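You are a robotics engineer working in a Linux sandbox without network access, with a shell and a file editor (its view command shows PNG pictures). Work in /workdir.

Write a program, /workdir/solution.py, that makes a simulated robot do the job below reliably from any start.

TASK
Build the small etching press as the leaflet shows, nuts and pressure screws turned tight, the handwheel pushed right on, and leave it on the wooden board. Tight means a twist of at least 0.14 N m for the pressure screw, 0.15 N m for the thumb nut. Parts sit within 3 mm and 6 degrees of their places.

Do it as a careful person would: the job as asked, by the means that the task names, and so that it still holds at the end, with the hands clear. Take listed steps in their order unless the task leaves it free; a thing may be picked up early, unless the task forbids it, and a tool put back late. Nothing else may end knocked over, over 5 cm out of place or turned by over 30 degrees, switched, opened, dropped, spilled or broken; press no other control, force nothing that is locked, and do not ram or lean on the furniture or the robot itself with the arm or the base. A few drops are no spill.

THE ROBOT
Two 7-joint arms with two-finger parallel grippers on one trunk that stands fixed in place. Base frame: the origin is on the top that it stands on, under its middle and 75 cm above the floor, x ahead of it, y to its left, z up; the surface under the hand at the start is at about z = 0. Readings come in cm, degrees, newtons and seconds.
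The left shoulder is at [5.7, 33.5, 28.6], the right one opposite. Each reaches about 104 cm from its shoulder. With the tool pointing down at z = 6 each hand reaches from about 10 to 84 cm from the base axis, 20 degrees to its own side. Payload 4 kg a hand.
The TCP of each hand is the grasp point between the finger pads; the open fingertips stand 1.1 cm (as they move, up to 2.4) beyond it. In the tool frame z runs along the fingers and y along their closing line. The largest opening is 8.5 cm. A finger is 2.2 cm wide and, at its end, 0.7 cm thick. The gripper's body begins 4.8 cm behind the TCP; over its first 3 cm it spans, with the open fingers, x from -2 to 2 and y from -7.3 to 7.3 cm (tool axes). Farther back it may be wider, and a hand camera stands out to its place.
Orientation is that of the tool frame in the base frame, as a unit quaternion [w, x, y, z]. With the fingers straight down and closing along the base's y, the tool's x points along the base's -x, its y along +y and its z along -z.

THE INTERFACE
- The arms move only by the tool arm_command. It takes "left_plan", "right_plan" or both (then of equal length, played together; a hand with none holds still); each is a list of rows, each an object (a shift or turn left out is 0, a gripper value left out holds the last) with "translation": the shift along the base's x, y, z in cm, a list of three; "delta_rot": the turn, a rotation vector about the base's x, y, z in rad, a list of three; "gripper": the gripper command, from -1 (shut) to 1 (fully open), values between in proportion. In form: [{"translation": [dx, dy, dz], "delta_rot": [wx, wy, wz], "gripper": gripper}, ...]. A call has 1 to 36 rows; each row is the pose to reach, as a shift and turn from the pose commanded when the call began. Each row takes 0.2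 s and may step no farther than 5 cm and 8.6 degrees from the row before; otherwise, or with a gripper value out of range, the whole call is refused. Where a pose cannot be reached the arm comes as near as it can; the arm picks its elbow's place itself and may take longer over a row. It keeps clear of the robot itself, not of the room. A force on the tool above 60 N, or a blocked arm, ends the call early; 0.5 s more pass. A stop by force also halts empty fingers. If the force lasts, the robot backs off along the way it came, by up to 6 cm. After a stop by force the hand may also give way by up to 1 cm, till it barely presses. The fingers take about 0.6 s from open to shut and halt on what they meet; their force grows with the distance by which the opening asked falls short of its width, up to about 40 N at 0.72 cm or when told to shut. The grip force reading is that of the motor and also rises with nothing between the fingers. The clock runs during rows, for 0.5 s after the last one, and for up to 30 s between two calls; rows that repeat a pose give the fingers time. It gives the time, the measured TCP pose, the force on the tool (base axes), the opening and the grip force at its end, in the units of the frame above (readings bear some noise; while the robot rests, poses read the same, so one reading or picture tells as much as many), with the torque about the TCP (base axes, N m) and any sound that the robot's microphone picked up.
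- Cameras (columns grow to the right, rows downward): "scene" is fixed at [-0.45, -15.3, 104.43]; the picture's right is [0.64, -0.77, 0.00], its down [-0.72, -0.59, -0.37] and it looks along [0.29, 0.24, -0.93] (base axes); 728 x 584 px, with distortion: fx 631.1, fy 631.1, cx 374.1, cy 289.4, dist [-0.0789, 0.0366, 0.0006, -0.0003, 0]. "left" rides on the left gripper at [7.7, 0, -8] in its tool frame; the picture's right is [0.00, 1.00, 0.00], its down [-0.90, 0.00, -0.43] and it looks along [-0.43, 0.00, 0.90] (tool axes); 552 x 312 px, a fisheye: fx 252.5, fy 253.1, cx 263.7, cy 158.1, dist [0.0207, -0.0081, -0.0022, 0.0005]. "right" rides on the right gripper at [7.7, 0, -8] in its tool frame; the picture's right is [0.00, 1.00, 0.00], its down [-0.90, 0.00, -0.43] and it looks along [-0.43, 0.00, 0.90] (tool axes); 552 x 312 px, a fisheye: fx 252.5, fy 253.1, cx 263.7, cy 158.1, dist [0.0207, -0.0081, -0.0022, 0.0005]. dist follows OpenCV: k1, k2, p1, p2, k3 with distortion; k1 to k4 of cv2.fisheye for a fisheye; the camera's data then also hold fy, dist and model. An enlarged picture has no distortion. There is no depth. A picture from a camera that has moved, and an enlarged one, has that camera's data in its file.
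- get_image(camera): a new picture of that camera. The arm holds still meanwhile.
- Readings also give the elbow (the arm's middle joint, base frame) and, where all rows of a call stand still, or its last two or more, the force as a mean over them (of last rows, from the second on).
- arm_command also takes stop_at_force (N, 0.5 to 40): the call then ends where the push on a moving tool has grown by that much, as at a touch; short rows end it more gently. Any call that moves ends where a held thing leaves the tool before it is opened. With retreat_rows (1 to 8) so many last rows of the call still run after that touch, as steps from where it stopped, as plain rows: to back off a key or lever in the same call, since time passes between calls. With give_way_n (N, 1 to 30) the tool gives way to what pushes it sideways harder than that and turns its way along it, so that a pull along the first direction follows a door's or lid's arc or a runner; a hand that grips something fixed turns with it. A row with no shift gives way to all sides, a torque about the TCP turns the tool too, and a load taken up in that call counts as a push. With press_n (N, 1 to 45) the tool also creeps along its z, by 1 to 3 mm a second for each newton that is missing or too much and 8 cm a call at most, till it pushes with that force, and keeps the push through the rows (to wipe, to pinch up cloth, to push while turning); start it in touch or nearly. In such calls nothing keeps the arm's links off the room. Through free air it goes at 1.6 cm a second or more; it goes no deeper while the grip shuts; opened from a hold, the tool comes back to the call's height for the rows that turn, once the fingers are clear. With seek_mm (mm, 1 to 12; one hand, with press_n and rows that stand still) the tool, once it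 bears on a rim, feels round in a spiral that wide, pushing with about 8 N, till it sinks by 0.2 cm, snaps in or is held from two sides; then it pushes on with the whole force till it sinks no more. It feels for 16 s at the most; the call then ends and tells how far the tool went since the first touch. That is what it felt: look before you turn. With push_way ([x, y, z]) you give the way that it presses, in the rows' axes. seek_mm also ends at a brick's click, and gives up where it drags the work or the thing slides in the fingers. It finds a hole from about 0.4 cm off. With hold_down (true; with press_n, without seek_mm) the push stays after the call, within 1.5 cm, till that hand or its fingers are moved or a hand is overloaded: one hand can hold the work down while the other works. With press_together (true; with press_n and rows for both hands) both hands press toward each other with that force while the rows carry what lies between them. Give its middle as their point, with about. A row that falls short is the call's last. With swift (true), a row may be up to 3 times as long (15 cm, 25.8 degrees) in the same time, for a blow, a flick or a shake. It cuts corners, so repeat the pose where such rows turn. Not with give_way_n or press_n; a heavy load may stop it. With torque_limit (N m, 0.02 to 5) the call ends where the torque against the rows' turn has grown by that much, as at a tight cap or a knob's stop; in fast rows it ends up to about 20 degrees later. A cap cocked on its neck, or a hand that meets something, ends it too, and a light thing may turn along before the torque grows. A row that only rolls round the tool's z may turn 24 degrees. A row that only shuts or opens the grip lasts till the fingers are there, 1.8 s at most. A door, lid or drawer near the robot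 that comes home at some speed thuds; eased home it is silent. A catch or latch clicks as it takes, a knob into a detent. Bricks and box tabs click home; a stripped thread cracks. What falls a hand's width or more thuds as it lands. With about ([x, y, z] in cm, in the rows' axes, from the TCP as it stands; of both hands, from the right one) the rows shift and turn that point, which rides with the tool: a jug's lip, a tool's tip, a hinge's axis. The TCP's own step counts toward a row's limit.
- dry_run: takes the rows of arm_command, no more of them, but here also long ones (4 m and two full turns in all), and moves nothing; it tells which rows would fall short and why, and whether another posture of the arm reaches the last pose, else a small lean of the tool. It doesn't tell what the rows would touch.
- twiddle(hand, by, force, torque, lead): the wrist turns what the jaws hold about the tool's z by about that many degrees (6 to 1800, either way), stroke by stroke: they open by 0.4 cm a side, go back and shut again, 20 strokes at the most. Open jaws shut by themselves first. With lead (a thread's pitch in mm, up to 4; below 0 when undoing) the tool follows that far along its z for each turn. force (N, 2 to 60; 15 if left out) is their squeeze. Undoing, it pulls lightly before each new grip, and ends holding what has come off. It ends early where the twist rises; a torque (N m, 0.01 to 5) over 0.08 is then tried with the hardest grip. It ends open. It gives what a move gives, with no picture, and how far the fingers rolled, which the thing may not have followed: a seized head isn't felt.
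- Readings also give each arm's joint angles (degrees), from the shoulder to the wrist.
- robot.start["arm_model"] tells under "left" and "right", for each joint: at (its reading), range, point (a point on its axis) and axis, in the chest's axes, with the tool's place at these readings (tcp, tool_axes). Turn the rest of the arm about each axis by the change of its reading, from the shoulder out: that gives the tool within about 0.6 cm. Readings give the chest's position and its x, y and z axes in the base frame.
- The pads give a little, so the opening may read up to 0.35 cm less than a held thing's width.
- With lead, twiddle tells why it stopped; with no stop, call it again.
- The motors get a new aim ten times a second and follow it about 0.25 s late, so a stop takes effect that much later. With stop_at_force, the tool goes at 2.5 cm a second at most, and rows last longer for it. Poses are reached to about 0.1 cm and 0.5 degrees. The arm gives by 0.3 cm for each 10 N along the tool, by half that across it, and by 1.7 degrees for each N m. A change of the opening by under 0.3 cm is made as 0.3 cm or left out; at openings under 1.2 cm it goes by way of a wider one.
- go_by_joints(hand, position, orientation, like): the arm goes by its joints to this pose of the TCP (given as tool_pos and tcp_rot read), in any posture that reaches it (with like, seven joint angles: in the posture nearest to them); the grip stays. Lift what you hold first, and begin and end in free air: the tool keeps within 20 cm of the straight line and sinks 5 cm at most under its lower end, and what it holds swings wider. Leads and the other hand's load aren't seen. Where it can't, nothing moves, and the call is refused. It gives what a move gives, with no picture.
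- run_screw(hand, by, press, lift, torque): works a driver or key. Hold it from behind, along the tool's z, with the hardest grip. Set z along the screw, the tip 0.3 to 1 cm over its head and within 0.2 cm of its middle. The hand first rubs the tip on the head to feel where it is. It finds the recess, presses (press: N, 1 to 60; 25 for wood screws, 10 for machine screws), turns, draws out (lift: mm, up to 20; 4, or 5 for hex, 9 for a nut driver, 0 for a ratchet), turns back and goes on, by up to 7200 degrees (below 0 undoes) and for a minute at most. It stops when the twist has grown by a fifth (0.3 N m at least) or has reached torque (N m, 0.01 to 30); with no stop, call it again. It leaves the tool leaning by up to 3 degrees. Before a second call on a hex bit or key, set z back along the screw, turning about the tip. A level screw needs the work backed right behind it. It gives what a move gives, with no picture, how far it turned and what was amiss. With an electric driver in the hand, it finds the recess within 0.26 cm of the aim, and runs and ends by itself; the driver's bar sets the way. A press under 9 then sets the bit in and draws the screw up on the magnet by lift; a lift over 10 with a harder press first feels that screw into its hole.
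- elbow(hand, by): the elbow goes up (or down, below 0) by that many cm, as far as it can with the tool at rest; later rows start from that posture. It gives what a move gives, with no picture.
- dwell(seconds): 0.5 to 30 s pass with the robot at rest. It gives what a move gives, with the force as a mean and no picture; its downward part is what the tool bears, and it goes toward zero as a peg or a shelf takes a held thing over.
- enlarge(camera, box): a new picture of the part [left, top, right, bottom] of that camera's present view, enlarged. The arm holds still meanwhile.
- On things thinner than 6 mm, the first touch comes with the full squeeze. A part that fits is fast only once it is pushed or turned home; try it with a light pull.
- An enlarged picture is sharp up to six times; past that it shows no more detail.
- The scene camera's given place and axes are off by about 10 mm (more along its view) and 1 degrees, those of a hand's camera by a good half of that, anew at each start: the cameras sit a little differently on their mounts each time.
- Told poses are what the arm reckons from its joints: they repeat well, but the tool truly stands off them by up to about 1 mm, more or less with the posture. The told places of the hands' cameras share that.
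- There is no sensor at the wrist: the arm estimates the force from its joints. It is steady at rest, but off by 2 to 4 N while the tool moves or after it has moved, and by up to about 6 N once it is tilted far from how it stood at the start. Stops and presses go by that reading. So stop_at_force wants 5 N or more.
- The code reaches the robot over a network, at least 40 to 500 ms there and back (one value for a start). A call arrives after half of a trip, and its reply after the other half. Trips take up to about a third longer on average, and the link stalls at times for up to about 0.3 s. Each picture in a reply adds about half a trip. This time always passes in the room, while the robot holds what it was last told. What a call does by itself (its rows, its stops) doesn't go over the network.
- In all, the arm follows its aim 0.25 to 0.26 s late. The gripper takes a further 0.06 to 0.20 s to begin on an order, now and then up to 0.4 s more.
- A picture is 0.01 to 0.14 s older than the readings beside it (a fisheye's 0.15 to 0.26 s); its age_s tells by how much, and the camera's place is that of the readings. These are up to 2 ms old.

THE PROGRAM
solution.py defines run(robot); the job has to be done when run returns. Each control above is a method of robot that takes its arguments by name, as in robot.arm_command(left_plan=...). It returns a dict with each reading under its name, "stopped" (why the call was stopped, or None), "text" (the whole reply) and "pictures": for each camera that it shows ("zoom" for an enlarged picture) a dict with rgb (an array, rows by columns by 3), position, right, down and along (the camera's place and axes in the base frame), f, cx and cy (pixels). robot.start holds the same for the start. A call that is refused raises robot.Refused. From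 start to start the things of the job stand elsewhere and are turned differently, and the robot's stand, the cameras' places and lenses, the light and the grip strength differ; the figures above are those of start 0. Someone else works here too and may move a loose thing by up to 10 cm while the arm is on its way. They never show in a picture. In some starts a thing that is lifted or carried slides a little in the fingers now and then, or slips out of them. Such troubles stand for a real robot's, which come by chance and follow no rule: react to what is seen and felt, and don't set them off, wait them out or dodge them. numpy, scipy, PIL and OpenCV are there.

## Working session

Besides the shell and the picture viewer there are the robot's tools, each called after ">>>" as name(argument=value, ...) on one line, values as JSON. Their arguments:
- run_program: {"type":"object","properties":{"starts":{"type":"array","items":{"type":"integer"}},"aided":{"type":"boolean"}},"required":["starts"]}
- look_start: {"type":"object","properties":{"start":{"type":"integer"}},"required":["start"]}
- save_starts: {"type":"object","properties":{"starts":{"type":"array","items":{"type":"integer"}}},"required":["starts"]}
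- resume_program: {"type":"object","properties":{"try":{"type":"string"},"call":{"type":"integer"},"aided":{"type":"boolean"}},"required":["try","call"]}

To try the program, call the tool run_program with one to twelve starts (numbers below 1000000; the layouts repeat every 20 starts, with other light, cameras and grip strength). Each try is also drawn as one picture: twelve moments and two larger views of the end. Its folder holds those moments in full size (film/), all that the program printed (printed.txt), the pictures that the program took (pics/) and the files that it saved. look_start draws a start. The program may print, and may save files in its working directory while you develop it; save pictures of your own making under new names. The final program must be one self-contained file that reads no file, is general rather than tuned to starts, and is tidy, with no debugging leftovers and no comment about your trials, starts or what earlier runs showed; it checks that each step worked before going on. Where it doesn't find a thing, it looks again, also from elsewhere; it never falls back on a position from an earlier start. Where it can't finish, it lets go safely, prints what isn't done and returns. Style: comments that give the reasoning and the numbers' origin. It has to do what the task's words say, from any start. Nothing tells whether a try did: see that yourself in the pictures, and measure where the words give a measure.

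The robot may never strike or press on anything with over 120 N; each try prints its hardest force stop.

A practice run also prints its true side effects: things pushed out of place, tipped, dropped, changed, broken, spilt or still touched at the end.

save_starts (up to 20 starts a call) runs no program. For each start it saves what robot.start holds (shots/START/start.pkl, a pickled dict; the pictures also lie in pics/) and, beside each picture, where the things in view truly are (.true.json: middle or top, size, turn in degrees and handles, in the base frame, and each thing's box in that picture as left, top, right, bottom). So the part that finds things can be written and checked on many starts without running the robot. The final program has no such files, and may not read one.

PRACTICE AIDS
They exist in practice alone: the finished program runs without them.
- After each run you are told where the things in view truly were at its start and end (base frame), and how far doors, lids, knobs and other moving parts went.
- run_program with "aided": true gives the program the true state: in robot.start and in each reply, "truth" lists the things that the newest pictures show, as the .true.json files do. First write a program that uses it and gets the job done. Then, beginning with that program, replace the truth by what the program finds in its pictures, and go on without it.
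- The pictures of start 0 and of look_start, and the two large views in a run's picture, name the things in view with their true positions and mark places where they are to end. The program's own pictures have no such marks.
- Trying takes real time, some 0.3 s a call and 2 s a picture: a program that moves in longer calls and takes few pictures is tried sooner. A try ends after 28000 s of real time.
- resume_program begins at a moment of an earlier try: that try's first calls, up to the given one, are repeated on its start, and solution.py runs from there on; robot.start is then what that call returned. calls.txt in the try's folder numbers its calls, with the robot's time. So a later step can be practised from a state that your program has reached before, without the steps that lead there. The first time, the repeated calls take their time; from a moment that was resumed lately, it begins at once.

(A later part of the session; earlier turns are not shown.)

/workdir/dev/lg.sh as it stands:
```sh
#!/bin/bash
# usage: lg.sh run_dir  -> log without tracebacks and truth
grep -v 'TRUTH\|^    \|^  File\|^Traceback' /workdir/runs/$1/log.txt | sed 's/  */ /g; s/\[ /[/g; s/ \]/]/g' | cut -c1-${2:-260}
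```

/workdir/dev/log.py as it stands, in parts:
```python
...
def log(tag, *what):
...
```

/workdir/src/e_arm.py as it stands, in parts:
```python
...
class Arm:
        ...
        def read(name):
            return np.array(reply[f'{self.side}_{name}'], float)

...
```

```bash
cd /workdir && dev/lg.sh 015_start25 210 | sed -n '/STATE 11/,$p' | cut -c1-210 | head -170
```

```text
STATE 11 after call 67
[67|157s] plan thumb nut 0.881 right [42.488 -5.169 3.683] [-0.01 0.01 -105.33] 0.600
[69|163s] joints right [42.488 -5.169 21.] [-0.01 0.01 -105.33] [51.5 25.9 20.9 93. -9.8 62.9 46.6] [37. 25. 0. 92. -0. 62. 38.] 0.186
[71|164s] take [42.478 -5.096 0.914] [-0.05 -0. -0.7] -> v009_take
[75|170s] shut right [42.5 -5.07 3.69] [0. -0.4 -105.37] F [1. -1. 0.8] M [0.21, 0.14, 0.08] w 2.040 42.600
[78|175s] joints right [37.285 8.765 21.] [0.06 -0.01 -104.98] [64.7 33.8 20.2 79.7 -12.3 68.5 31.7] [53. 33. 0. 79. 0. 68. 22.] 0.283
[80|177s] held [37.354 8.734 12.187] [-0.06 0.13 -120.08] 0.860 slid [0.032 0.025 -0.068] [0.31 0.34 -0.03] -> v010_held
[81|177s] frame [31.771 6.107 0.898] [0.04 -0.02 -0.07] 0.834
[84|180s] off [0.01 -0.001 -0.055] [0.187 0.1 -0.016]
 <85 arm_command> stopped in row 8 (right hand): the force on the tool changed by as much as was asked; the commanded pose now lies on the row's line, as far along as the tool got
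[85|182s] in 0.64 right [37.29 8.81 12.86] [-0.4 -0.66 -105.11] F [-1.7 0.5 1.2] M [-0.05, -0.28, 0.28] w 2.040 43.400
[85|182s] begin right [37.29 8.81 12.86] [-0.4 -0.66 -105.11] F [-1.7 0.5 1.2] M [-0.05, -0.28, 0.28] w 2.040 43.400
[86|186s] stroke 172 172.1 172 right [37.3 8.8 12.82] [-0.38 0.5 82.78] F [0.3 -1.3 -1.] M [0.07, 0.32, 0.1] w 2.040 42.800
[88|191s] back right [37.31 8.79 12.83] [-0.82 -0.12 -37.09] F [0.9 0.7 -0.9] M [-0.1, 0.15, 0.07] w 2.920 0.200
[89|191s] measure [37.276 8.782 10.049] [-0.27 0.01 8.9] 0.995 [5.506 2.688 9.147] [-0.3 0.04 8.97] -> v011_measure
[91|194s] shut right [37.3 8.79 12.81] [-0.12 0.47 -36.36] F [-0.5 -0.6 -0.9] M [-0.01, -0.09, 0.21] w 2.040 43.000
[92|197s] stroke 192 191.9 364 right [37.3 8.8 12.76] [0.72 -0.14 131.69] F [2.2 -3.6 0.2] M [0.07, -0.18, 0.18] w 2.040 42.800
[94|202s] back right [37.31 8.8 12.73] [0.47 0.35 -47.65] F [0. 0.3 1.5] M [0.03, 0.08, 0.13] w 2.920 0.000
[95|202s] measure [37.208 8.836 10.029] [-0.12 -0.02 -2.4] 1.000 [5.438 2.741 9.127] [-0.16 -0. -2.33] -> v012_measure
[97|204s] shut right [37.2 8.86 12.84] [0. -0.12 -47.28] F [2.1 -0.3 0.4] M [0.22, 0.26, 0.1] w 2.040 42.500
[98|208s] stroke 187 188.0 552 right [37.33 8.71 12.78] [-0.14 -0.14 124.72] F [2.5 -1.2 -0.5] M [0.06, -0.16, 0.08] w 2.040 42.900
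[100|212s] back right [37.18 8.83 12.84] [0.69 -0.35 -24.82] F [1.2 0.8 0.4] M [-0.1, 0.24, 0.03] w 2.920 0.100
[101|212s] measure [37.205 8.825 9.989] [-0.03 -0.05 -10.47] 1.000 [5.435 2.73 9.087] [-0.07 -0.03 -10.4] -> v013_measure
[105|217s] shut right [37.22 8.82 12.71] [-0.12 0.12 -25.41] F [2. 0.8 -0.1] M [0.02, 0.32, 0.06] w 2.040 43.000
[106|220s] stroke 201 201.6 754 right [37.3 8.78 12.66] [-0. -0.29 132.97] F [3.2 -2.5 0.3] M [0.0, -0.01, 0.05] w 2.040 43.200
[108|225s] back right [37.26 8.82 12.68] [0.94 0. -46.52] F [-0.3 -1.3 -0.1] M [0.29, 0.03, 0.06] w 2.920 0.100
[109|225s] measure [37.216 8.845 9.947] [-0.12 -0.08 -1.72] 1.000 [5.446 2.75 9.045] [-0.16 -0.05 -1.65] -> v014_measure
[113|229s] shut right [37.21 8.86 12.73] [-0.24 0.35 -46.52] F [-0.3 2.1 -0.7] M [-0.09, 0.03, 0.1] w 2.040 42.700
[114|232s] stroke 189 189.4 943 right [37.31 8.75 12.68] [0.28 0.14 124.05] F [2.8 -3.4 -0.8] M [0.21, -0.23, 0.16] w 2.040 42.800
[116|238s] back right [37.24 8.85 12.72] [0.35 0.23 -25.54] F [0.3 0.3 -1.2] M [0.1, 0.14, 0.13] w 2.920 0.000
[117|238s] measure [37.206 8.851 9.878] [0.02 -0.04 -11.8] 1.000 [5.436 2.756 8.976] [-0.02 -0.02 -11.73] -> v015_measure
[119|240s] shut right [37.2 8.85 12.59] [-0.23 -0.12 -26.6] F [0.9 0.8 -0.5] M [0.02, 0.08, 0.11] w 2.040 42.700
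[120|244s] stroke 200 200.6 1144 right [37.28 8.8 12.52] [-0. -0.14 132.82] F [2.1 -3.9 0.2] M [0.17, -0.11, 0.16] w 2.040 43.000
[122|249s] back right [37.15 8.91 12.57] [0.24 -0.47 -46.92] F [0.4 0.9 -0.6] M [-0.06, 0.04, 0.05] w 2.920 0.000
[123|249s] measure [37.22 8.845 9.788] [-0.02 0.02 26.04] 1.000 [5.45 2.75 8.886] [-0.05 0.05 26.1] -> v016_measure
[125|252s] shut right [37.25 8.8 12.52] [0.24 0.12 -49.18] F [-0.7 1. -1.2] M [-0.26, -0.1, 0.02] w 2.040 43.100
[126|255s] stroke 186 185.8 1330 right [37.25 8.81 12.47] [0.28 -0.7 124.97] F [0.7 -1.9 -0.5] M [0.19, -0.01, 0.08] w 2.040 42.900
[128|259s] back right [37.37 8.76 12.53] [0.35 -0.12 -25.07] F [-0.7 -0.1 -0.1] M [0.06, -0.13, 0.1] w 2.920 0.000
[129|259s] measure [37.16 8.844 9.766] [-0.17 -0.06 19.78] 0.993 [5.389 2.749 8.864] [-0.21 -0.03 19.85] -> v017_measure
[133|264s] shut right [37.17 8.83 12.65] [0.35 0. -25.65] F [-1.3 -1.3 -1.8] M [0.13, -0.06, 0.06] w 2.040 42.600
[134|267s] stroke 201 201.5 1531 right [37.26 8.76 12.57] [-0.29 -0.72 132.82] F [2.9 -3. -0.5] M [0.02, 0.07, 0.07] w 2.040 42.400
[136|272s] back right [37.23 8.85 12.54] [1.18 -0.35 -46.77] F [-1.3 0. -1.2] M [-0.03, -0.13, 0.1] w 2.920 0.100
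[137|272s] measure [37.181 8.886 9.711] [-0.1 0.07 28.27] 1.000 [5.411 2.79 8.809] [-0.13 0.1 28.34] -> v018_measure
[139|275s] shut right [37.16 8.9 12.51] [0. 0. -46.67] F [-1. 1.5 -0.7] M [-0.04, -0.34, 0.13] w 2.040 43.200
[140|278s] stroke 188 188.9 1720 right [37.27 8.77 12.49] [-0. -0.7 124.46] F [4.8 -2.3 -1.6] M [-0.09, 0.12, 0.16] w 2.040 42.500
[142|284s] back right [37.19 8.82 12.46] [1.16 -0.46 -24.96] F [-0.2 1. -1.] M [-0.08, -0.06, 0.11] w 2.920 0.100
[143|284s] measure [37.16 8.875 9.673] [0. -0.08 19.89] 0.991 [5.39 2.78 8.771] [-0.03 -0.05 19.96] -> v019_measure
[145|286s] shut right [37.11 8.89 12.43] [-0.12 0.12 -25.07] F [-0.7 -0.5 -0.1] M [0.15, -0.06, 0.17] w 2.040 42.400
[146|289s] stroke 202 202.5 1922 right [37.3 8.75 12.38] [-0.14 -0.14 132.46] F [1.4 -5.4 -1.2] M [-0.14, 0.05, 0.08] w 2.040 43.100
[148|295s] back right [37.03 8.92 12.36] [0.47 -0.47 -47.03] F [0.7 0. -1.7] M [0.19, 0.08, 0.08] w 2.920 0.000
[149|295s] measure [37.18 8.9 9.594] [-0.02 -0.17 -2.19] 1.000 [5.409 2.805 8.692] [-0.06 -0.15 -2.12] -> v020_measure
[152|300s] shut right [37.2 8.86 12.33] [-0.12 0. -47.13] F [-0.1 1.9 -0.8] M [-0.16, -0.12, 0.07] w 2.040 42.900
[153|302s] stroke 148 148.2 2071 right [37.21 8.86 12.29] [-0.33 0. 164.71] F [3.5 -3.3 -1.2] M [0.24, -0.05, 0.11] w 2.040 42.600
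[155|307s] back right [37.32 8.88 12.37] [0.23 -0.69 -14.7] F [-0.3 -0.7 -0.2] M [0.18, -0.1, 0.14] w 2.920 0.100
[156|307s] measure [37.176 8.875 9.545] [0.1 -0.04 27.88] 0.970 [5.405 2.78 8.643] [0.07 -0.01 27.95] -> v021_measure
[159|311s] shut right [37.09 8.86 12.28] [0.34 -0.23 -17.25] F [-1.2 -0.8 -1.2] M [0.16, -0.02, 0.08] w 2.040 42.500
[161|313s] slow 2080.5 right [37.11 8.86 12.28] [0.35 0.23 -27.07] F [0.5 1. 0.2] M [-0.02, 0.23, -0.05] w 2.040 42.700
[163|315s] slow 2090.5 right [37.12 8.87 12.28] [0.35 0.12 -36.98] F [-0.9 0.4 -1.1] M [0.02, -0.14, 0.12] w 2.040 42.900
[165|317s] slow 2100.4 right [37.12 8.88 12.27] [0.35 0.12 -46.92] F [1.1 -0.3 0.4] M [0.18, 0.05, 0.01] w 2.040 42.600
[167|319s] slow 2110.7 right [37.13 8.9 12.27] [0.24 0.12 -57.23] F [0.7 0.4 0.2] M [0.05, 0.09, 0.1] w 2.040 42.900
[169|321s] slow 2120.4 right [37.14 8.9 12.27] [0.24 0.12 -66.9] F [0.8 0.9 0.8] M [-0.11, 0.1, 0.09] w 2.040 43.000
[171|322s] slow 2130.6 right [37.16 8.9 12.26] [0.25 0.25 -77.09] F [1.9 3.6 1.] M [-0.16, 0.14, -0.01] w 2.040 42.700
[173|324s] slow 2140.6 right [37.17 8.89 12.26] [0.25 0.38 -87.24] F [1.3 3.1 -0.2] M [-0.07, 0.01, 0.12] w 2.040 42.900
[175|326s] slow 2142.4 right [37.21 8.89 12.28] [0.13 0.76 -89.03] F [1.2 3. -0.1] M [0.13, 0.07, 0.1] w 2.040 43.000
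[177|328s] slow 2144.5 right [37.2 8.89 12.28] [0.38 0.64 -91.13] F [0.8 3. -0.5] M [0.14, 0.08, 0.1] w 2.040 42.600
[179|330s] slow 2146.3 right [37.21 8.89 12.28] [0.38 0.64 -92.92] F [-0.5 0. 0.8] M [0.06, 0.03, 0.09] w 2.040 42.200
[181|332s] slow 2148.5 right [37.21 8.89 12.28] [0. 0.52 -95.19] F [-0.3 0.5 -1.1] M [-0.06, -0.08, 0.15] w 2.040 42.900
[183|334s] slow 2150.4 right [37.22 8.88 12.28] [0. 0.78 -97.13] F [1. 2.4 -1.9] M [0.08, -0.02, 0.19] w 2.040 43.000
[185|336s] slow 2152.3 right [37.21 8.89 12.28] [0. 0.52 -99.08] F [-0.7 0.1 -1.1] M [0.09, 0.01, 0.09] w 2.040 43.000
[187|338s] slow 2154.2 right [37.22 8.89 12.28] [0. 0.52 -101.03] F [-0.1 -0.5 -0.9] M [0.09, -0.03, 0.22] w 2.040 42.900
[189|340s] slow 2156.1 right [37.22 8.88 12.28] [0. 0.53 -102.98] F [0.1 0.1 -1.] M [-0.04, -0.11, 0.22] w 2.040 42.600
[191|342s] slow 2158.1 right [37.22 8.88 12.28] [0. 0.53 -105.11] F [0.5 -0.5 -0.3] M [0.18, 0.11, 0.2] w 2.040 43.100
[193|344s] slow 2159.8 right [37.22 8.88 12.28] [0. 0.53 -106.99] F [-0.4 0.5 0.] M [0.04, -0.16, 0.22] w 2.040 42.600
[195|346s] slow 2161.6 right [37.22 8.88 12.28] [0. 0.4 -108.96] F [-0.4 0.2 0.5] M [-0.06, -0.14, 0.09] w 2.040 42.500
[197|348s] slow 2163.3 right [37.22 8.88 12.28] [0. 0.4 -110.94] F [-0.6 -0.3 0.2] M [0.17, -0.09, 0.15] w 2.040 42.800
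[199|350s] slow 2165.0 right [37.22 8.88 12.27] [0. 0.41 -112.84] F [-0.2 0.9 -0.2] M [-0.17, -0.11, 0.18] w 2.040 42.500
[201|351s] slow 2166.6 right [37.23 8.88 12.27] [0. 0.41 -114.75] F [-0.7 -0.4 0.1] M [0.18, -0.09, 0.3] w 2.040 42.500
[203|353s] slow 2168.3 right [37.23 8.88 12.27] [0.14 0.55 -116.66] F [1.2 3.4 -1.] M [0.1, -0.14, 0.42] w 2.040 43.000
[205|356s] slow 2170.2 right [37.23 8.88 12.27] [0. 0.28 -118.92] F [0. 0. 0.1] M [0.09, 0.12, 0.12] w 2.040 43.000
[207|358s] slow 2171.8 right [37.23 8.88 12.27] [0. 0.28 -120.92] F [0.4 1.5 -1.1] M [-0.25, -0.02, 0.18] w 2.040 43.000
[209|359s] slow 2173.3 right [37.23 8.88 12.27] [0. 0.28 -122.67] F [1.2 0.7 -0.7] M [0.01, 0.26, 0.12] w 2.040 43.000
[211|361s] slow 2174.9 right [37.23 8.87 12.27] [0. 0.28 -124.72] F [0.6 1.9 -1.3] M [-0.32, 0.06, 0.27] w 2.040 42.900
[213|363s] slow 2176.8 right [37.24 8.87 12.27] [0. 0.28 -126.87] F [-0.1 1.8 -1.] M [-0.29, -0.1, 0.38] w 2.080 42.500
[215|365s] slow 2178.5 right [37.24 8.87 12.27] [0. 0.29 -128.92] F [-0.2 1.5 -0.8] M [-0.28, -0.16, 0.37] w 2.080 42.800
[217|367s] slow 2180.0 right [37.23 8.86 12.27] [0.14 0.29 -130.97] F [2.2 -0.1 -0.6] M [0.15, 0.03, 0.12] w 2.080 42.500
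[219|369s] slow 2181.5 right [37.23 8.85 12.27] [0.14 0.29 -132.71] F [-0.2 1. -0.5] M [0.06, -0.07, 0.29] w 2.080 43.100
[221|371s] slow 2183.2 right [37.23 8.86 12.27] [0.15 0.29 -134.72] F [-1. 0.7 0.1] M [-0.31, -0.2, 0.12] w 2.080 43.000
[223|373s] slow 2185.0 right [37.24 8.86 12.26] [0.15 0.29 -136.93] F [0.1 1.8 -1.3] M [-0.26, -0.03, 0.24] w 2.080 43.000
[225|375s] slow 2186.6 right [37.23 8.85 12.26] [0.15 0.3 -138.78] F [2.8 0.9 -0.7] M [-0.15, 0.1, 0.15] w 2.080 42.900
[227|377s] slow 2188.6 right [37.23 8.85 12.26] [0. 0.45 -140.85] F [3.1 -0.1 -0.6] M [-0.2, -0.1, 0.24] w 2.080 42.800
[229|379s] slow 2190.3 right [37.22 8.85 12.26] [0. 0.3 -142.8] F [0.8 -0.7 -1.1] M [0.07, 0.13, 0.08] w 2.080 43.000
[231|381s] slow 2192.3 right [37.23 8.85 12.26] [0.15 0.3 -145.09] F [2.4 -0.2 -1.2] M [-0.03, -0.17, 0.19] w 2.080 42.700
[233|383s] slow 2194.2 right [37.2 8.83 12.23] [-0.15 0.46 -147.12] F [-0.2 -0.1 -1.] M [-0.02, -0.03, 0.08] w 2.080 42.800
[235|385s] slow 2196.2 right [37.2 8.83 12.24] [-0.15 0.46 -149.26] F [-0.7 -0.7 -0.1] M [0.0, -0.02, 0.14] w 2.040 42.700
[237|387s] slow 2197.6 right [37.2 8.83 12.24] [-0.16 0.31 -150.93] F [-0.3 0.5 -0.8] M [0.01, 0.01, 0.23] w 2.040 42.700
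[239|389s] slow 2199.5 right [37.2 8.83 12.25] [-0.16 0.31 -153.04] F [-0.7 1. -1.] M [-0.06, -0.15, 0.19] w 2.040 43.600
[241|391s] slow 2201.2 right [37.19 8.83 12.25] [-0.16 0.32 -154.82] F [0.2 0.4 -0.6] M [0.02, 0.0, 0.17] w 2.040 43.100
[243|393s] slow 2202.9 right [37.19 8.82 12.25] [-0.16 0.32 -156.93] F [0.3 0.9 -0.5] M [-0.13, -0.07, 0.34] w 2.040 42.500
[245|395s] slow 2204.4 right [37.19 8.82 12.26] [-0.16 0.32 -158.57] F [0.7 1. 0.] M [-0.2, -0.01, 0.29] w 2.040 43.300
[247|397s] slow 2206.4 right [37.17 8.82 12.26] [-0.16 0.16 -160.66] F [1.1 1. 0.8] M [0.09, 0.22, 0.28] w 2.080 43.300
[249|399s] slow 2208.2 right [37.17 8.82 12.26] [-0.16 0.16 -162.75] F [0.8 1.5 0.5] M [-0.27, 0.16, 0.2] w 2.080 43.200
[251|401s] slow 2209.9 right [37.18 8.81 12.27] [-0.17 0.5 -164.83] F [0. 1. -0.7] M [-0.22, 0.14, 0.2] w 2.080 42.800
[253|402s] slow 2211.6 right [37.17 8.81 12.27] [-0.34 0.5 -166.9] F [-0.7 3. -0.4] M [-0.54, -0.04, 0.22] w 2.080 43.000
[255|404s] slow 2213.2 right [37.17 8.81 12.28] [-0.34 0.51 -168.75] F [0.2 2.7 -0.3] M [-0.5, 0.07, 0.08] w 2.080 42.400
[257|406s] slow 2215.1 right [37.16 8.81 12.28] [-0.34 0.34 -170.94] F [0.5 2.9 -1.5] M [-0.49, 0.09, 0.17] w 2.080 43.100
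[259|408s] slow 2216.7 right [37.16 8.81 12.28] [-0.52 0.35 -172.66] F [-0.3 1.6 -0.5] M [-0.34, 0.04, 0.0] w 2.080 43.100
[261|410s] slow 2218.9 right [37.14 8.82 12.29] [-0.53 0.35 -174.96] F [0.3 3.2 -3.3] M [-0.29, 0.02, 0.29] w 2.080 43.000
[263|412s] slow 2220.8 right [37.13 8.82 12.29] [-0.71 0.35 -177.13] F [0.6 1.5 -1.2] M [-0.11, 0.29, 0.13] w 2.080 42.700
[265|414s] slow 2222.5 right [37.14 8.82 12.3] [-0.54 0.36 -178.97] F [0.8 2.6 -2.] M [-0.2, 0.08, 0.19] w 2.080 42.700
[267|416s] slow 2224.4 right [37.13 8.82 12.3] [0.72 -0.36 179.08] F [1.3 1.8 -1.7] M [-0.35, 0.32, 0.15] w 2.080 43.000
[269|418s] slow 2226.1 right [37.13 8.82 12.3] [0.71 -0.35 177.13] F [1. 2.3 -1.] M [-0.07, 0.13, 0.2] w 2.040 43.300
[271|420s] slow 2227.7 right [37.1 8.83 12.31] [-0. -0.18 175.3] F [1.6 3.3 -1.] M [-0.39, 0.25, 0.24] w 2.040 42.600
[273|422s] slow 2229.6 right [37.13 8.83 12.31] [0.17 0. 173.23] F [1.5 1.7 0.8] M [-0.06, 0.04, 0.24] w 2.040 42.700
[275|424s] slow 2231.1 right [37.11 8.84 12.31] [0.17 0. 171.4] F [0.3 3.2 0.5] M [-0.43, 0.11, 0.29] w 2.040 43.200
[277|426s] slow 2233.1 right [37.13 8.83 12.32] [0.17 0. 169.09] F [1.5 2.7 -1.2] M [-0.16, 0.05, 0.23] w 2.040 42.600
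[279|428s] slow 2234.5 right [37.11 8.84 12.32] [0.17 0. 167.37] F [-0.5 1.7 -0.8] M [0.07, -0.06, 0.3] w 2.040 42.200
[280|430s] opened right [37.18 8.86 12.25] [0.17 0. 166.9] F [-0.9 1.1 0.6] M [-0.08, -0.01, 0.07] w 2.960 0.000
[281|430s] measure [37.203 8.78 9.541] [-0.12 0.13 8.22] 0.992 [5.433 2.685 8.639] [-0.16 0.16 8.29] -> v022_measure
STATE 12 after call 284
[284|434s] plan thumb nut 0.924 right [39.945 -26.209 3.68] [-0.03 0.01 -75.24] 0.600
[286|439s] joints right [39.945 -26.209 21.] [-0.03 0.01 -75.24] [-41. 29.2 -73.5 111.2 31.5 63.4 59.4] [11. 12. 0. 113. 0. 56. 94.] 0.131
[288|441s] take [39.988 -26.19 0.932] [-0.09 -0.03 -0.19] -> v023_take
[292|447s] shut right [39.98 -26.21 3.77] [-0.12 -0.37 -75.3] F [-0.6 0.6 1.3] M [-0.01, -0.21, 0.14] w 2.040 42.100
[295|453s] joints right [37.262 3.392 21.] [0.05 0.01 -75.07] [16.4 40. -57.6 87.1 35. 72. 26.3] [49. 28. 0. 88. -0. 64. 56.] 0.174
[297|454s] held [37.256 3.414 12.073] [-0.24 0.71 -89.98] 0.864 slid [0.074 0.023 -0.014] [0.28 0.33 -0.07] -> v024_held
[298|454s] frame [31.663 6.115 0.9] [0. -0.03 -0.1] 0.842
[301|458s] off [-0.017 0.015 -0.05] [0.057 -0.055 -0.452]
 <302 arm_command> stopped in row 6 (right hand): the force on the tool changed by as much as was asked; the commanded pose now lies on the row's line, as far along as the tool got
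[302|459s] in 0.66 right [37.17 3.36 12.93] [-0.12 -0.62 -75.05] F [0.9 0.2 -0.2] M [-0.03, 0.06, 0.06] w 2.040 42.800
[302|459s] begin right [37.17 3.36 12.93] [-0.12 -0.62 -75.05] F [0.9 0.2 -0.2] M [-0.03, 0.06, 0.06] w 2.040 42.800
[303|462s] stroke 161 161.0 161 right [37.13 3.45 12.88] [-0.56 0. 123.95] F [1.1 0.7 -0.9] M [0.25, 0.07, 0.12] w 2.040 42.500
[305|467s] back right [37.15 3.37 12.91] [0.12 -0.12 -26.13] F [-0.5 0.8 0.2] M [-0.07, -0.01, 0.04] w 2.920 0.100
[306|467s] measure [37.166 3.425 10.121] [-0.01 -0.06 -9.96] 1.000 [5.512 -2.68 9.218] [-0.02 -0.03 -9.86] -> v025_measure
[308|471s] shut right [37.17 3.4 12.93] [0.12 -0.12 -24.6] F [-1.5 -0.7 0.5] M [0.1, 0.04, 0.06] w 2.040 42.900
[309|474s] stroke 195 195.0 356 right [37.2 3.38 12.86] [-0. -0.75 140.37] F [2.4 -2.6 0.] M [-0.13, 0.42, 0.09] w 2.040 42.300
[311|478s] back right [37.27 3.41 12.87] [0.47 0.23 -39.73] F [0.7 0.7 -0.6] M [-0.05, 0.15, 0.11] w 2.920 0.100
[312|478s] measure [37.12 3.464 10.065] [-0.14 -0.06 4.19] 0.995 [5.466 -2.641 9.162] [-0.14 -0.03 4.28] -> v026_measure
[316|483s] shut right [37.12 3.46 12.92] [0. 0.23 -41.11] F [0.8 1.9 -1.8] M [-0.1, -0.01, 0.12] w 2.040 42.500
[317|486s] stroke 185 185.6 542 right [37.23 3.34 12.85] [0.15 -0.58 133.33] F [0.1 -3.6 -0.2] M [-0.12, -0.17, 0.08] w 2.040 42.900
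[319|491s] back right [37.15 3.44 12.83] [1.18 -0.35 -46.15] F [-0.9 -0.8 -0.7] M [0.22, -0.12, 0.03] w 2.920 0.000
[320|491s] measure [37.114 3.446 9.969] [-0.22 0.02 27.32] 0.999 [5.46 -2.659 9.066] [-0.22 0.05 27.42] -> v027_measure
[322|494s] shut right [37.09 3.49 12.75] [0. -0.12 -47.65] F [-0.7 -0.6 -0.6] M [0.22, -0.23, 0.1] w 2.040 42.200
[323|497s] stroke 179 179.7 721 right [37.23 3.31 12.72] [-0.29 -0.29 132.61] F [0.1 -4.3 -0.2] M [-0.15, -0.36, 0.14] w 2.040 42.600
[325|502s] back right [37.22 3.51 12.74] [0.47 -0.35 -46.67] F [-0.7 -0.1 -0.1] M [-0.01, -0.16, 0.15] w 2.920 0.000
[326|502s] measure [37.18 3.464 9.934] [-0.34 -0.09 -1.8] 0.997 [5.526 -2.641 9.032] [-0.34 -0.06 -1.7] -> v028_measure
[330|506s] shut right [37.11 3.46 12.74] [-0.35 -0.47 -46.92] F [-1.3 0.8 1.7] M [-0.1, 0.04, 0.06] w 2.040 42.800
[331|509s] stroke 180 180.0 901 right [37.19 3.41 12.67] [-0.87 0.29 133.07] F [1. -4.2 0.] M [0.03, -0.04, 0.21] w 2.040 42.900
[333|514s] back right [37.1 3.5 12.55] [0. -0.59 -46.41] F [1. -1. -0.9] M [0.12, 0.19, 0.05] w 2.920 0.100
[334|514s] measure [37.157 3.448 9.891] [-0.14 -0.1 -2.77] 0.998 [5.503 -2.656 8.988] [-0.14 -0.08 -2.67] -> v029_measure
[336|518s] shut right [37.15 3.43 12.79] [-0.12 0. -47.8] F [-0.2 0. -0.5] M [-0.06, 0.14, 0.05] w 2.040 42.600
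[337|521s] stroke 179 179.6 1081 right [37.17 3.42 12.73] [-0.14 -0.14 132.61] F [1. -0.1 -1.1] M [-0.13, 0.11, 0.07] w 2.000 42.600
[339|526s] back right [37.31 3.33 12.78] [0.47 -0.35 -47.65] F [-2. 1.2 0.4] M [-0.11, -0.27, 0.13] w 2.920 0.100
[340|526s] measure [37.15 3.431 9.856] [-0.2 -0.05 27.17] 0.996 [5.496 -2.674 8.953] [-0.2 -0.02 27.27] -> v030_measure
[343|530s] shut right [37.12 3.44 12.69] [0.35 0.24 -47.8] F [-1.4 -1.2 0.3] M [0.06, 0.08, 0.09] w 2.040 42.800
[344|532s] stroke 179 179.7 1261 right [37.2 3.38 12.6] [-0. -0.87 132.46] F [-1.1 -2.6 -1.7] M [-0.06, -0.12, 0.08] w 2.040 42.700
[346|537s] back right [37.19 3.41 12.6] [1.06 -0.24 -47.18] F [-0.9 -0.5 -1.8] M [0.15, -0.13, 0.14] w 2.920 0.000
[347|537s] measure [37.108 3.47 9.759] [-0.16 0.08 26.88] 0.993 [5.454 -2.635 8.857] [-0.16 0.11 26.98] -> v031_measure
[350|541s] shut right [37.13 3.49 12.51] [0. 0.35 -48.31] F [-0.5 0.4 -0.8] M [-0.06, -0.12, 0.07] w 2.040 42.900
[351|544s] stroke 179 179.8 1441 right [37.22 3.38 12.47] [0.29 -0.43 131.84] F [0.6 -3.6 -0.1] M [-0.08, -0.34, 0.07] w 2.040 42.900
[353|549s] back right [37.18 3.45 12.49] [0.83 -0.12 -47.28] F [-0.7 1. -1.9] M [0.02, -0.02, 0.12] w 2.920 0.000
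[354|549s] measure [37.124 3.462 9.731] [-0.16 -0.07 -3.44] 0.995 [5.47 -2.643 8.829] [-0.17 -0.04 -3.34] -> v032_measure
[356|552s] shut right [37.09 3.5 12.52] [0. -0.24 -48.77] F [-1.5 -1.3 -0.8] M [0.23, -0.13, 0.08] w 2.040 42.200
[357|555s] stroke 178 179.1 1620 right [37.19 3.37 12.48] [-0.72 -0.43 132.1] F [2.3 -2.8 -0.1] M [0.0, 0.0, 0.13] w 2.040 42.700
[359|559s] back right [37.16 3.47 12.55] [0.71 -0.71 -46.92] F [-0.1 -1.6 0.1] M [0.31, -0.04, 0.03] w 2.920 0.200
[360|559s] measure [37.074 3.469 9.687] [-0.11 -0.07 -1.48] 0.994 [5.42 -2.636 8.785] [-0.11 -0.04 -1.38] -> v033_measure
[363|563s] shut right [37.14 3.49 12.5] [-0.24 0. -46.56] F [0.1 -0.7 -0.4] M [0.29, -0.1, 0.09] w 2.040 42.900
[364|566s] stroke 181 181.0 1801 right [37.18 3.41 12.44] [-0.29 0.43 132.46] F [3.5 1.3 -0.2] M [-0.19, -0.1, 0.13] w 2.040 43.600
[366|570s] back right [37.1 3.4 12.42] [-0.12 0.12 -47.54] F [0.2 0.2 1.3] M [-0.07, 0.06, 0.1] w 2.920 0.000
[367|570s] measure [37.112 3.428 9.618] [-0.21 -0.05 -3.27] 0.993 [5.458 -2.677 8.715] [-0.22 -0.02 -3.17] -> v034_measure
[370|574s] shut right [37.08 3.48 12.34] [-0.12 0.24 -48.16] F [0.8 0.5 1.4] M [0.05, 0.1, 0.16] w 2.040 43.100
```

```bash
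cd /workdir && python3 - <<'EOF'
import re, numpy as np
np.set_printoptions(precision=2,suppress=True,linewidth=200)
for n in (23,25,26):
    L=open(f'runs/015_start{n}/log.txt').read().splitlines()
    def mz(l): return float(re.search(r'M \[.*?, .*?, (.*?)\]',l).group(1))
    for tag in ('] back','] stroke','] shut','] opened'):
        v=[mz(l) for l in L if tag in l]; print(n,tag,len(v),round(np.mean(v),3),round(np.std(v),3), end=' | ')
    print()
    S=np.array([(float(l.split('slow ')[1].split()[0]),mz(l),float(l.split(' w ')[1].split()[0]),float(l.split()[-1])) for l in L if '] slow' in l])
    for i in range(0,len(S),6): print('  ',S[i:i+6].mean(0))
    i=[k for k,l in enumerate(L) if '] slow' in l]
    print([re.sub(' +',' ',l)[-75:] for l in L[i[0]-5:i[0]] if 'measure' in l],[re.sub(' +',' ',l)[-75:] for l in L[i[-1]:i[-1]+5] if 'measure' in l])
EOF
for n in 23 25 26; do echo == $n; dev/lg.sh 015_start$n 190 | grep -B3 -A40 -m1 '] final' | grep -v 'dwell\|opened'; done; grep -A1 '] stroke\|] back' runs/015_start25/log.txt | grep ' q ' | head -8
```

```text
23 ] back 24 0.048 0.096 | 23 ] stroke 24 0.033 0.101 | 23 ] shut 31 0.057 0.093 | 23 ] opened 6 0.112 0.105 | 
   [2105.58    0.07    2.05   25.78]
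   [2145.23    0.08    2.07   25.7 ]
   [2156.6     0.04    2.06   25.62]
   [2167.78    0.2     2.06   25.87]
   [2178.93    0.18    2.08   25.88]
   [2190.32   -0.04    2.06   25.77]
   [2201.5    -0.05    2.07   25.88]
   [2212.92   -0.04    2.08   25.67]
   [2224.37   -0.      2.06   25.9 ]
   [2235.48    0.11    2.08   25.93]
['0.03 0.06 0.82] 0.981 [5.347 2.791 8.584] [-0.07 0.11 1.01] -> v022_measure'] ['07 -0.26 20.59] 0.950 [5.38 2.698 8.629] [ 0.04 -0.2 20.78] -> v023_measure']
25 ] back 23 0.087 0.04 | 25 ] stroke 23 0.105 0.046 | 25 ] shut 30 0.096 0.044 | 25 ] opened 6 0.095 0.074 | 
   [2105.52    0.04    2.04   42.8 ]
   [2145.45    0.12    2.04   42.77]
   [2157.02    0.17    2.04   42.78]
   [2167.53    0.22    2.04   42.8 ]
   [2177.5     0.26    2.07   42.8 ]
   [2187.67    0.17    2.08   42.9 ]
   [2198.6     0.19    2.05   42.9 ]
   [2208.95    0.21    2.07   43.  ]
   [2219.73    0.15    2.08   42.93]
   [2230.35    0.25    2.04   42.77]
['1 -0.04 27.88] 0.970 [5.405 2.78 8.643] [ 0.07 -0.01 27.95] -> v021_measure'] ['0.12 0.13 8.22] 0.992 [5.433 2.685 8.639] [-0.16 0.16 8.29] -> v022_measure']
26 ] back 23 0.013 0.064 | 26 ] stroke 23 0.033 0.071 | 26 ] shut 28 0.026 0.077 | 26 ] opened 4 0.075 0.009 | 
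   [2105.73    0.01    2.04   24.78]
   [2145.6    -0.03    2.04   24.73]
   [2157.45    0.15    2.04   24.98]
   [2168.38    0.15    2.06   24.73]
   [2179.87    0.04    2.07   24.92]
   [2191.27    0.1     2.04   24.65]
   [2202.35    0.07    2.07   25.07]
   [2213.72    0.1     2.06   24.73]
   [2224.98    0.19    2.05   24.83]
   [2236.32    0.12    2.07   24.87]
['6 -0.09 29.23] 0.949 [5.41 2.736 8.672] [ 0.08 -0.08 29.15] -> v021_measure'] ['04 -0.01 22.78] 0.949 [5.446 2.741 8.643] [-0.02 -0. 22.7 ] -> v022_measure']
== 23
[408|593s] measure [37.029 -1.627 9.531] [-0.43 -0.09 4.35] 0.985 [5.329 -2.675 8.616] [-0.46 -0.05 4.58] -> v038_measure
[412|598s] shut right [37.09 -1.65 12.29] [0.35 0. -40.71] F [-0.2 3.4 0.1] M [-0.21, -0.05, 0.1] w 2.050 26.000
 <413 arm_command> stopped in row 16 (right hand): the torque grew by the amount asked; the commanded pose is now the measured one
[413|603s] final 42.1 2112.7 right [37.1 -1.65 12.28] [0.5 0.25 -82.78] F [0.1 0.2 0.] M [-0.12, 0.12, 0.31] w 2.050 25.700
[417|606s] measure [37.105 -1.609 9.601] [-0.36 -0.16 22.59] 0.998 [5.405 -2.657 8.686] [-0.39 -0.12 22.83] -> v039_measure
[419|609s] shut right [37.1 -1.63 12.3] [0. 0.36 -52.31] F [-1.8 0.7 -1.2] M [-0.17, -0.06, -0.04] w 2.050 25.000
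 <420 arm_command> stopped in row 5 (right hand): the torque grew by the amount asked; the commanded pose is now the measured one
[420|611s] final 11.4 2124.2 right [37.1 -1.63 12.29] [0. 0.48 -63.76] F [-0.7 0.5 -0.3] M [-0.13, 0.08, 0.06] w 2.050 25.800
[424|614s] measure [37.08 -1.647 9.552] [-0.28 -0.01 11.72] 0.991 [5.381 -2.696 8.637] [-0.31 0.03 11.95] -> v040_measure
[426|617s] shut right [37.11 -1.65 12.35] [0. -0.12 -33.35] F [-0.7 -0.8 0.6] M [-0.09, 0.13, -0.02] w 2.050 25.600
 <427 arm_command> stopped in row 15 (right hand): the torque grew by the amount asked; the commanded pose is now the measured one
[427|620s] final 37.4 2161.5 right [37.1 -1.65 12.34] [0.12 0. -70.72] F [-1.8 1.6 2.4] M [-0.44, -0.1, 0.03] w 2.050 25.100
[431|624s] measure [37.073 -1.657 9.544] [-0.41 -0.17 4.84] 0.981 [5.374 -2.705 8.629] [-0.45 -0.13 5.08] -> v041_measure
[435|628s] shut right [37.13 -1.65 12.36] [0.23 0.35 -40.24] F [-3.8 0. 0.6] M [-0.14, -0.45, -0.13] w 2.050 25.800
 <436 arm_command> stopped in row 5 (right hand): the torque grew by the amount asked; the commanded pose is now the measured one
[436|630s] final 12.8 2174.4 right [37.14 -1.66 12.36] [0.24 0.47 -53.08] F [-2.6 1.9 0.9] M [-0.4, -0.39, -0.07] w 2.050 26.100
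[440|634s] measure [37.071 -1.593 9.597] [-0.08 -0.13 25.62] 0.993 [5.371 -2.641 8.682] [-0.11 -0.08 25.86] -> v042_measure
[442|636s] shut right [37.11 -1.63 12.24] [0. -0.46 -19.34] F [-1.4 0.2 -0.2] M [-0.3, -0.15, 0.16] w 2.050 25.600
[444|638s] measure [37.12 -1.615 9.522] [-0.21 -0.12 24.79] 0.991 [5.42 -2.663 8.607] [-0.24 -0.07 25.02] -> v043_measure
[450|650s] joints right [19.593 -62.341 32.] [0. 0. 115.77] [-129.4 32.1 -99.4 99.9 31.6 86.6 -38.1] [-65. 3. 0. 102. -0. 76. 1.] 0.112
== 25
[381|592s] measure [37.112 3.444 9.569] [-0.08 0.01 26.02] 0.937 [5.458 -2.661 8.667] [-0.08 0.04 26.12] -> v036_measure
[383|594s] shut right [37.06 3.42 12.33] [-0. 0. 10.55] F [-1.2 0.3 -0.8] M [-0.08, -0.06, 0.01] w 2.040 42.700
 <384 arm_command> stopped in row 11 (right hand): the torque grew by the amount asked; the commanded pose is now the measured one
[384|599s] final 30.1 2100.4 right [37.07 3.46 12.32] [0. 0.12 -19.58] F [1.7 0.9 0.] M [-0.04, 0.18, 0.09] w 2.040 42.100
[388|602s] measure [37.081 3.454 9.584] [-0.09 0.07 25.96] 0.934 [5.427 -2.651 8.681] [-0.09 0.1 26.06] -> v037_measure
[390|606s] shut right [37.1 3.45 12.33] [-0.46 0. 10.78] F [-0.8 0.7 0.6] M [-0.16, -0.08, 0.14] w 2.040 42.800
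 <391 arm_command> stopped in row 22 (right hand): the torque grew by the amount asked; the commanded pose is now the measured one
[391|611s] final 60.8 2161.2 right [37.12 3.46 12.34] [-0.35 -0.35 -50.05] F [-1. -0.2 1.4] M [-0.01, -0.06, 0.18] w 2.040 43.000
[395|614s] measure [37.112 3.451 9.577] [-0.05 -0.06 25.75] 0.987 [5.457 -2.654 8.675] [-0.05 -0.03 25.85] -> v038_measure
[397|617s] shut right [37.12 3.43 12.37] [0.12 0.35 -19.23] F [0.7 1.8 0.9] M [0.0, 0.05, 0.07] w 2.040 42.900
 <398 arm_command> stopped in row 3 (right hand): the torque grew by the amount asked; the commanded pose is now the measured one
[398|619s] final 5.8 2167.0 right [37.12 3.43 12.37] [0.23 0.35 -25.07] F [-1.1 0.7 0.3] M [-0.01, -0.21, -0.07] w 2.040 42.800
[402|622s] measure [37.087 3.381 9.479] [-0.16 0.11 19.84] 0.964 [5.433 -2.724 8.577] [-0.16 0.14 19.94] -> v039_measure
[404|625s] shut right [37.06 3.42 12.29] [0.23 0. 4.93] F [1.5 3.2 0.2] M [-0.2, 0.14, 0.08] w 2.040 42.700
 <405 arm_command> stopped in row 3 (right hand): the torque grew by the amount asked; the commanded pose is now the measured one
[405|626s] final 2.9 2169.9 right [37.11 3.42 12.28] [0.23 -0.23 2.06] F [0.8 0.5 1.2] M [0.06, 0.18, -0.12] w 2.040 42.500
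[409|630s] measure [37.115 3.403 9.536] [-0.19 -0. 19.33] 0.967 [5.461 -2.702 8.634] [-0.19 0.03 19.43] -> v040_measure
[411|633s] shut right [37.1 3.4 12.25] [-0.12 0.12 34.3] F [-1. 1.3 -0.1] M [-0.05, -0.29, 0.15] w 2.040 42.700
[413|634s] measure [37.106 3.423 9.549] [-0.07 0.1 19.99] 0.964 [5.452 -2.682 8.646] [-0.07 0.13 20.09] -> v041_measure
[418|647s] joints right [19.893 -62.541 32.] [0. 0. 115.77] [-130.1 22.6 -88.4 99.4 22.6 81.2 -26.2] [-65. 3. 0. 101. 0. 76. 1.] 0.277
== 26
[392|639s] measure [37.207 3.48 9.566] [-0.01 -0.3 6.8] 0.972 [5.489 -2.694 8.65] [-0.02 -0.27 6.78] -> v036_measure
[395|643s] shut right [37.22 3.47 12.42] [0.23 0.23 -8.15] F [0.3 -0.1 0.1] M [0.01, 0.12, -0.01] w 2.040 24.700
 <396 arm_command> stopped in row 34 (right hand): the torque grew by the amount asked; the commanded pose is now the measured one
[396|653s] final 96.4 2166.3 right [37.21 3.47 12.39] [-0.13 0.13 -104.54] F [-0.4 -0.4 0.1] M [0.17, -0.03, -0.04] w 2.040 24.600
[400|656s] measure [37.222 3.502 9.552] [-0.29 -0.21 0.06] 0.910 [5.503 -2.671 8.636] [-0.31 -0.19 0.04] -> v037_measure
[404|662s] shut right [37.18 3.44 12.4] [0.37 -0.25 -75.05] F [-0.3 -0.2 -0.4] M [0.14, 0.08, 0.02] w 2.040 24.000
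 <405 arm_command> stopped in row 3 (right hand): the torque grew by the amount asked; the commanded pose is now the measured one
[405|663s] final 5.0 2171.3 right [37.18 3.47 12.4] [0.12 -0.12 -80.02] F [-1.1 -1. -0.8] M [0.15, -0.15, 0.0] w 2.040 24.900
[409|667s] measure [37.186 3.501 9.546] [-0.16 -0.33 -0.4] 0.970 [5.468 -2.672 8.63] [-0.17 -0.31 -0.42] -> v038_measure
[412|671s] shut right [37.19 3.5 12.34] [-0.12 0. -45.28] F [-0.3 -1.5 0.4] M [0.22, 0.09, 0.16] w 2.040 25.300
[413|680s] final 99.7 2271.0 right [37.28 3.51 12.32] [0.3 -0.3 -144.98] F [2.2 -1.7 -0.6] M [-0.11, -0.13, 0.34] w 2.040 24.800
[415|690s] final 99.9 2370.9 right [37.18 3.52 12.29] [-0.41 -0.27 114.91] F [-0.3 -1.1 0.3] M [0.11, 0.02, 0.26] w 2.070 24.900
[418|693s] measure [37.233 3.433 9.551] [0.05 -0.06 21.74] 0.979 [5.515 -2.74 8.635] [0.04 -0.04 21.72] -> v039_measure
[423|704s] joints right [19.823 -62.511 32.] [0. 0. 115.77] [-10.8 2.4 57.8 102.7 -2.3 75.8 4.9] [-65. 3. 0. 101. -0. 76. 1.] 0.116
      q [  89.6   57.7   74.2   86.7  -55.5   78.7 -108.3]
      q [ 21.3  57.1 -66.2  83.3  52.8  74.8  50.8]
      q [ 90.3  60.5  79.   87.4 -60.   82.1 -56.3]
      q [ 24.5  50.2 -53.2  84.8  42.   65.8  47.3]
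      q [ 91.   61.3  80.5  87.7 -60.7  82.6 -62.9]
      q [ 20.   57.7 -68.6  85.2  55.2  74.2  61. ]
      q [ 90.8  60.7  79.3  87.8 -60.2  81.7 -54.9]
      q [ 24.8  49.7 -52.6  85.6  41.9  64.8  48.3]
```

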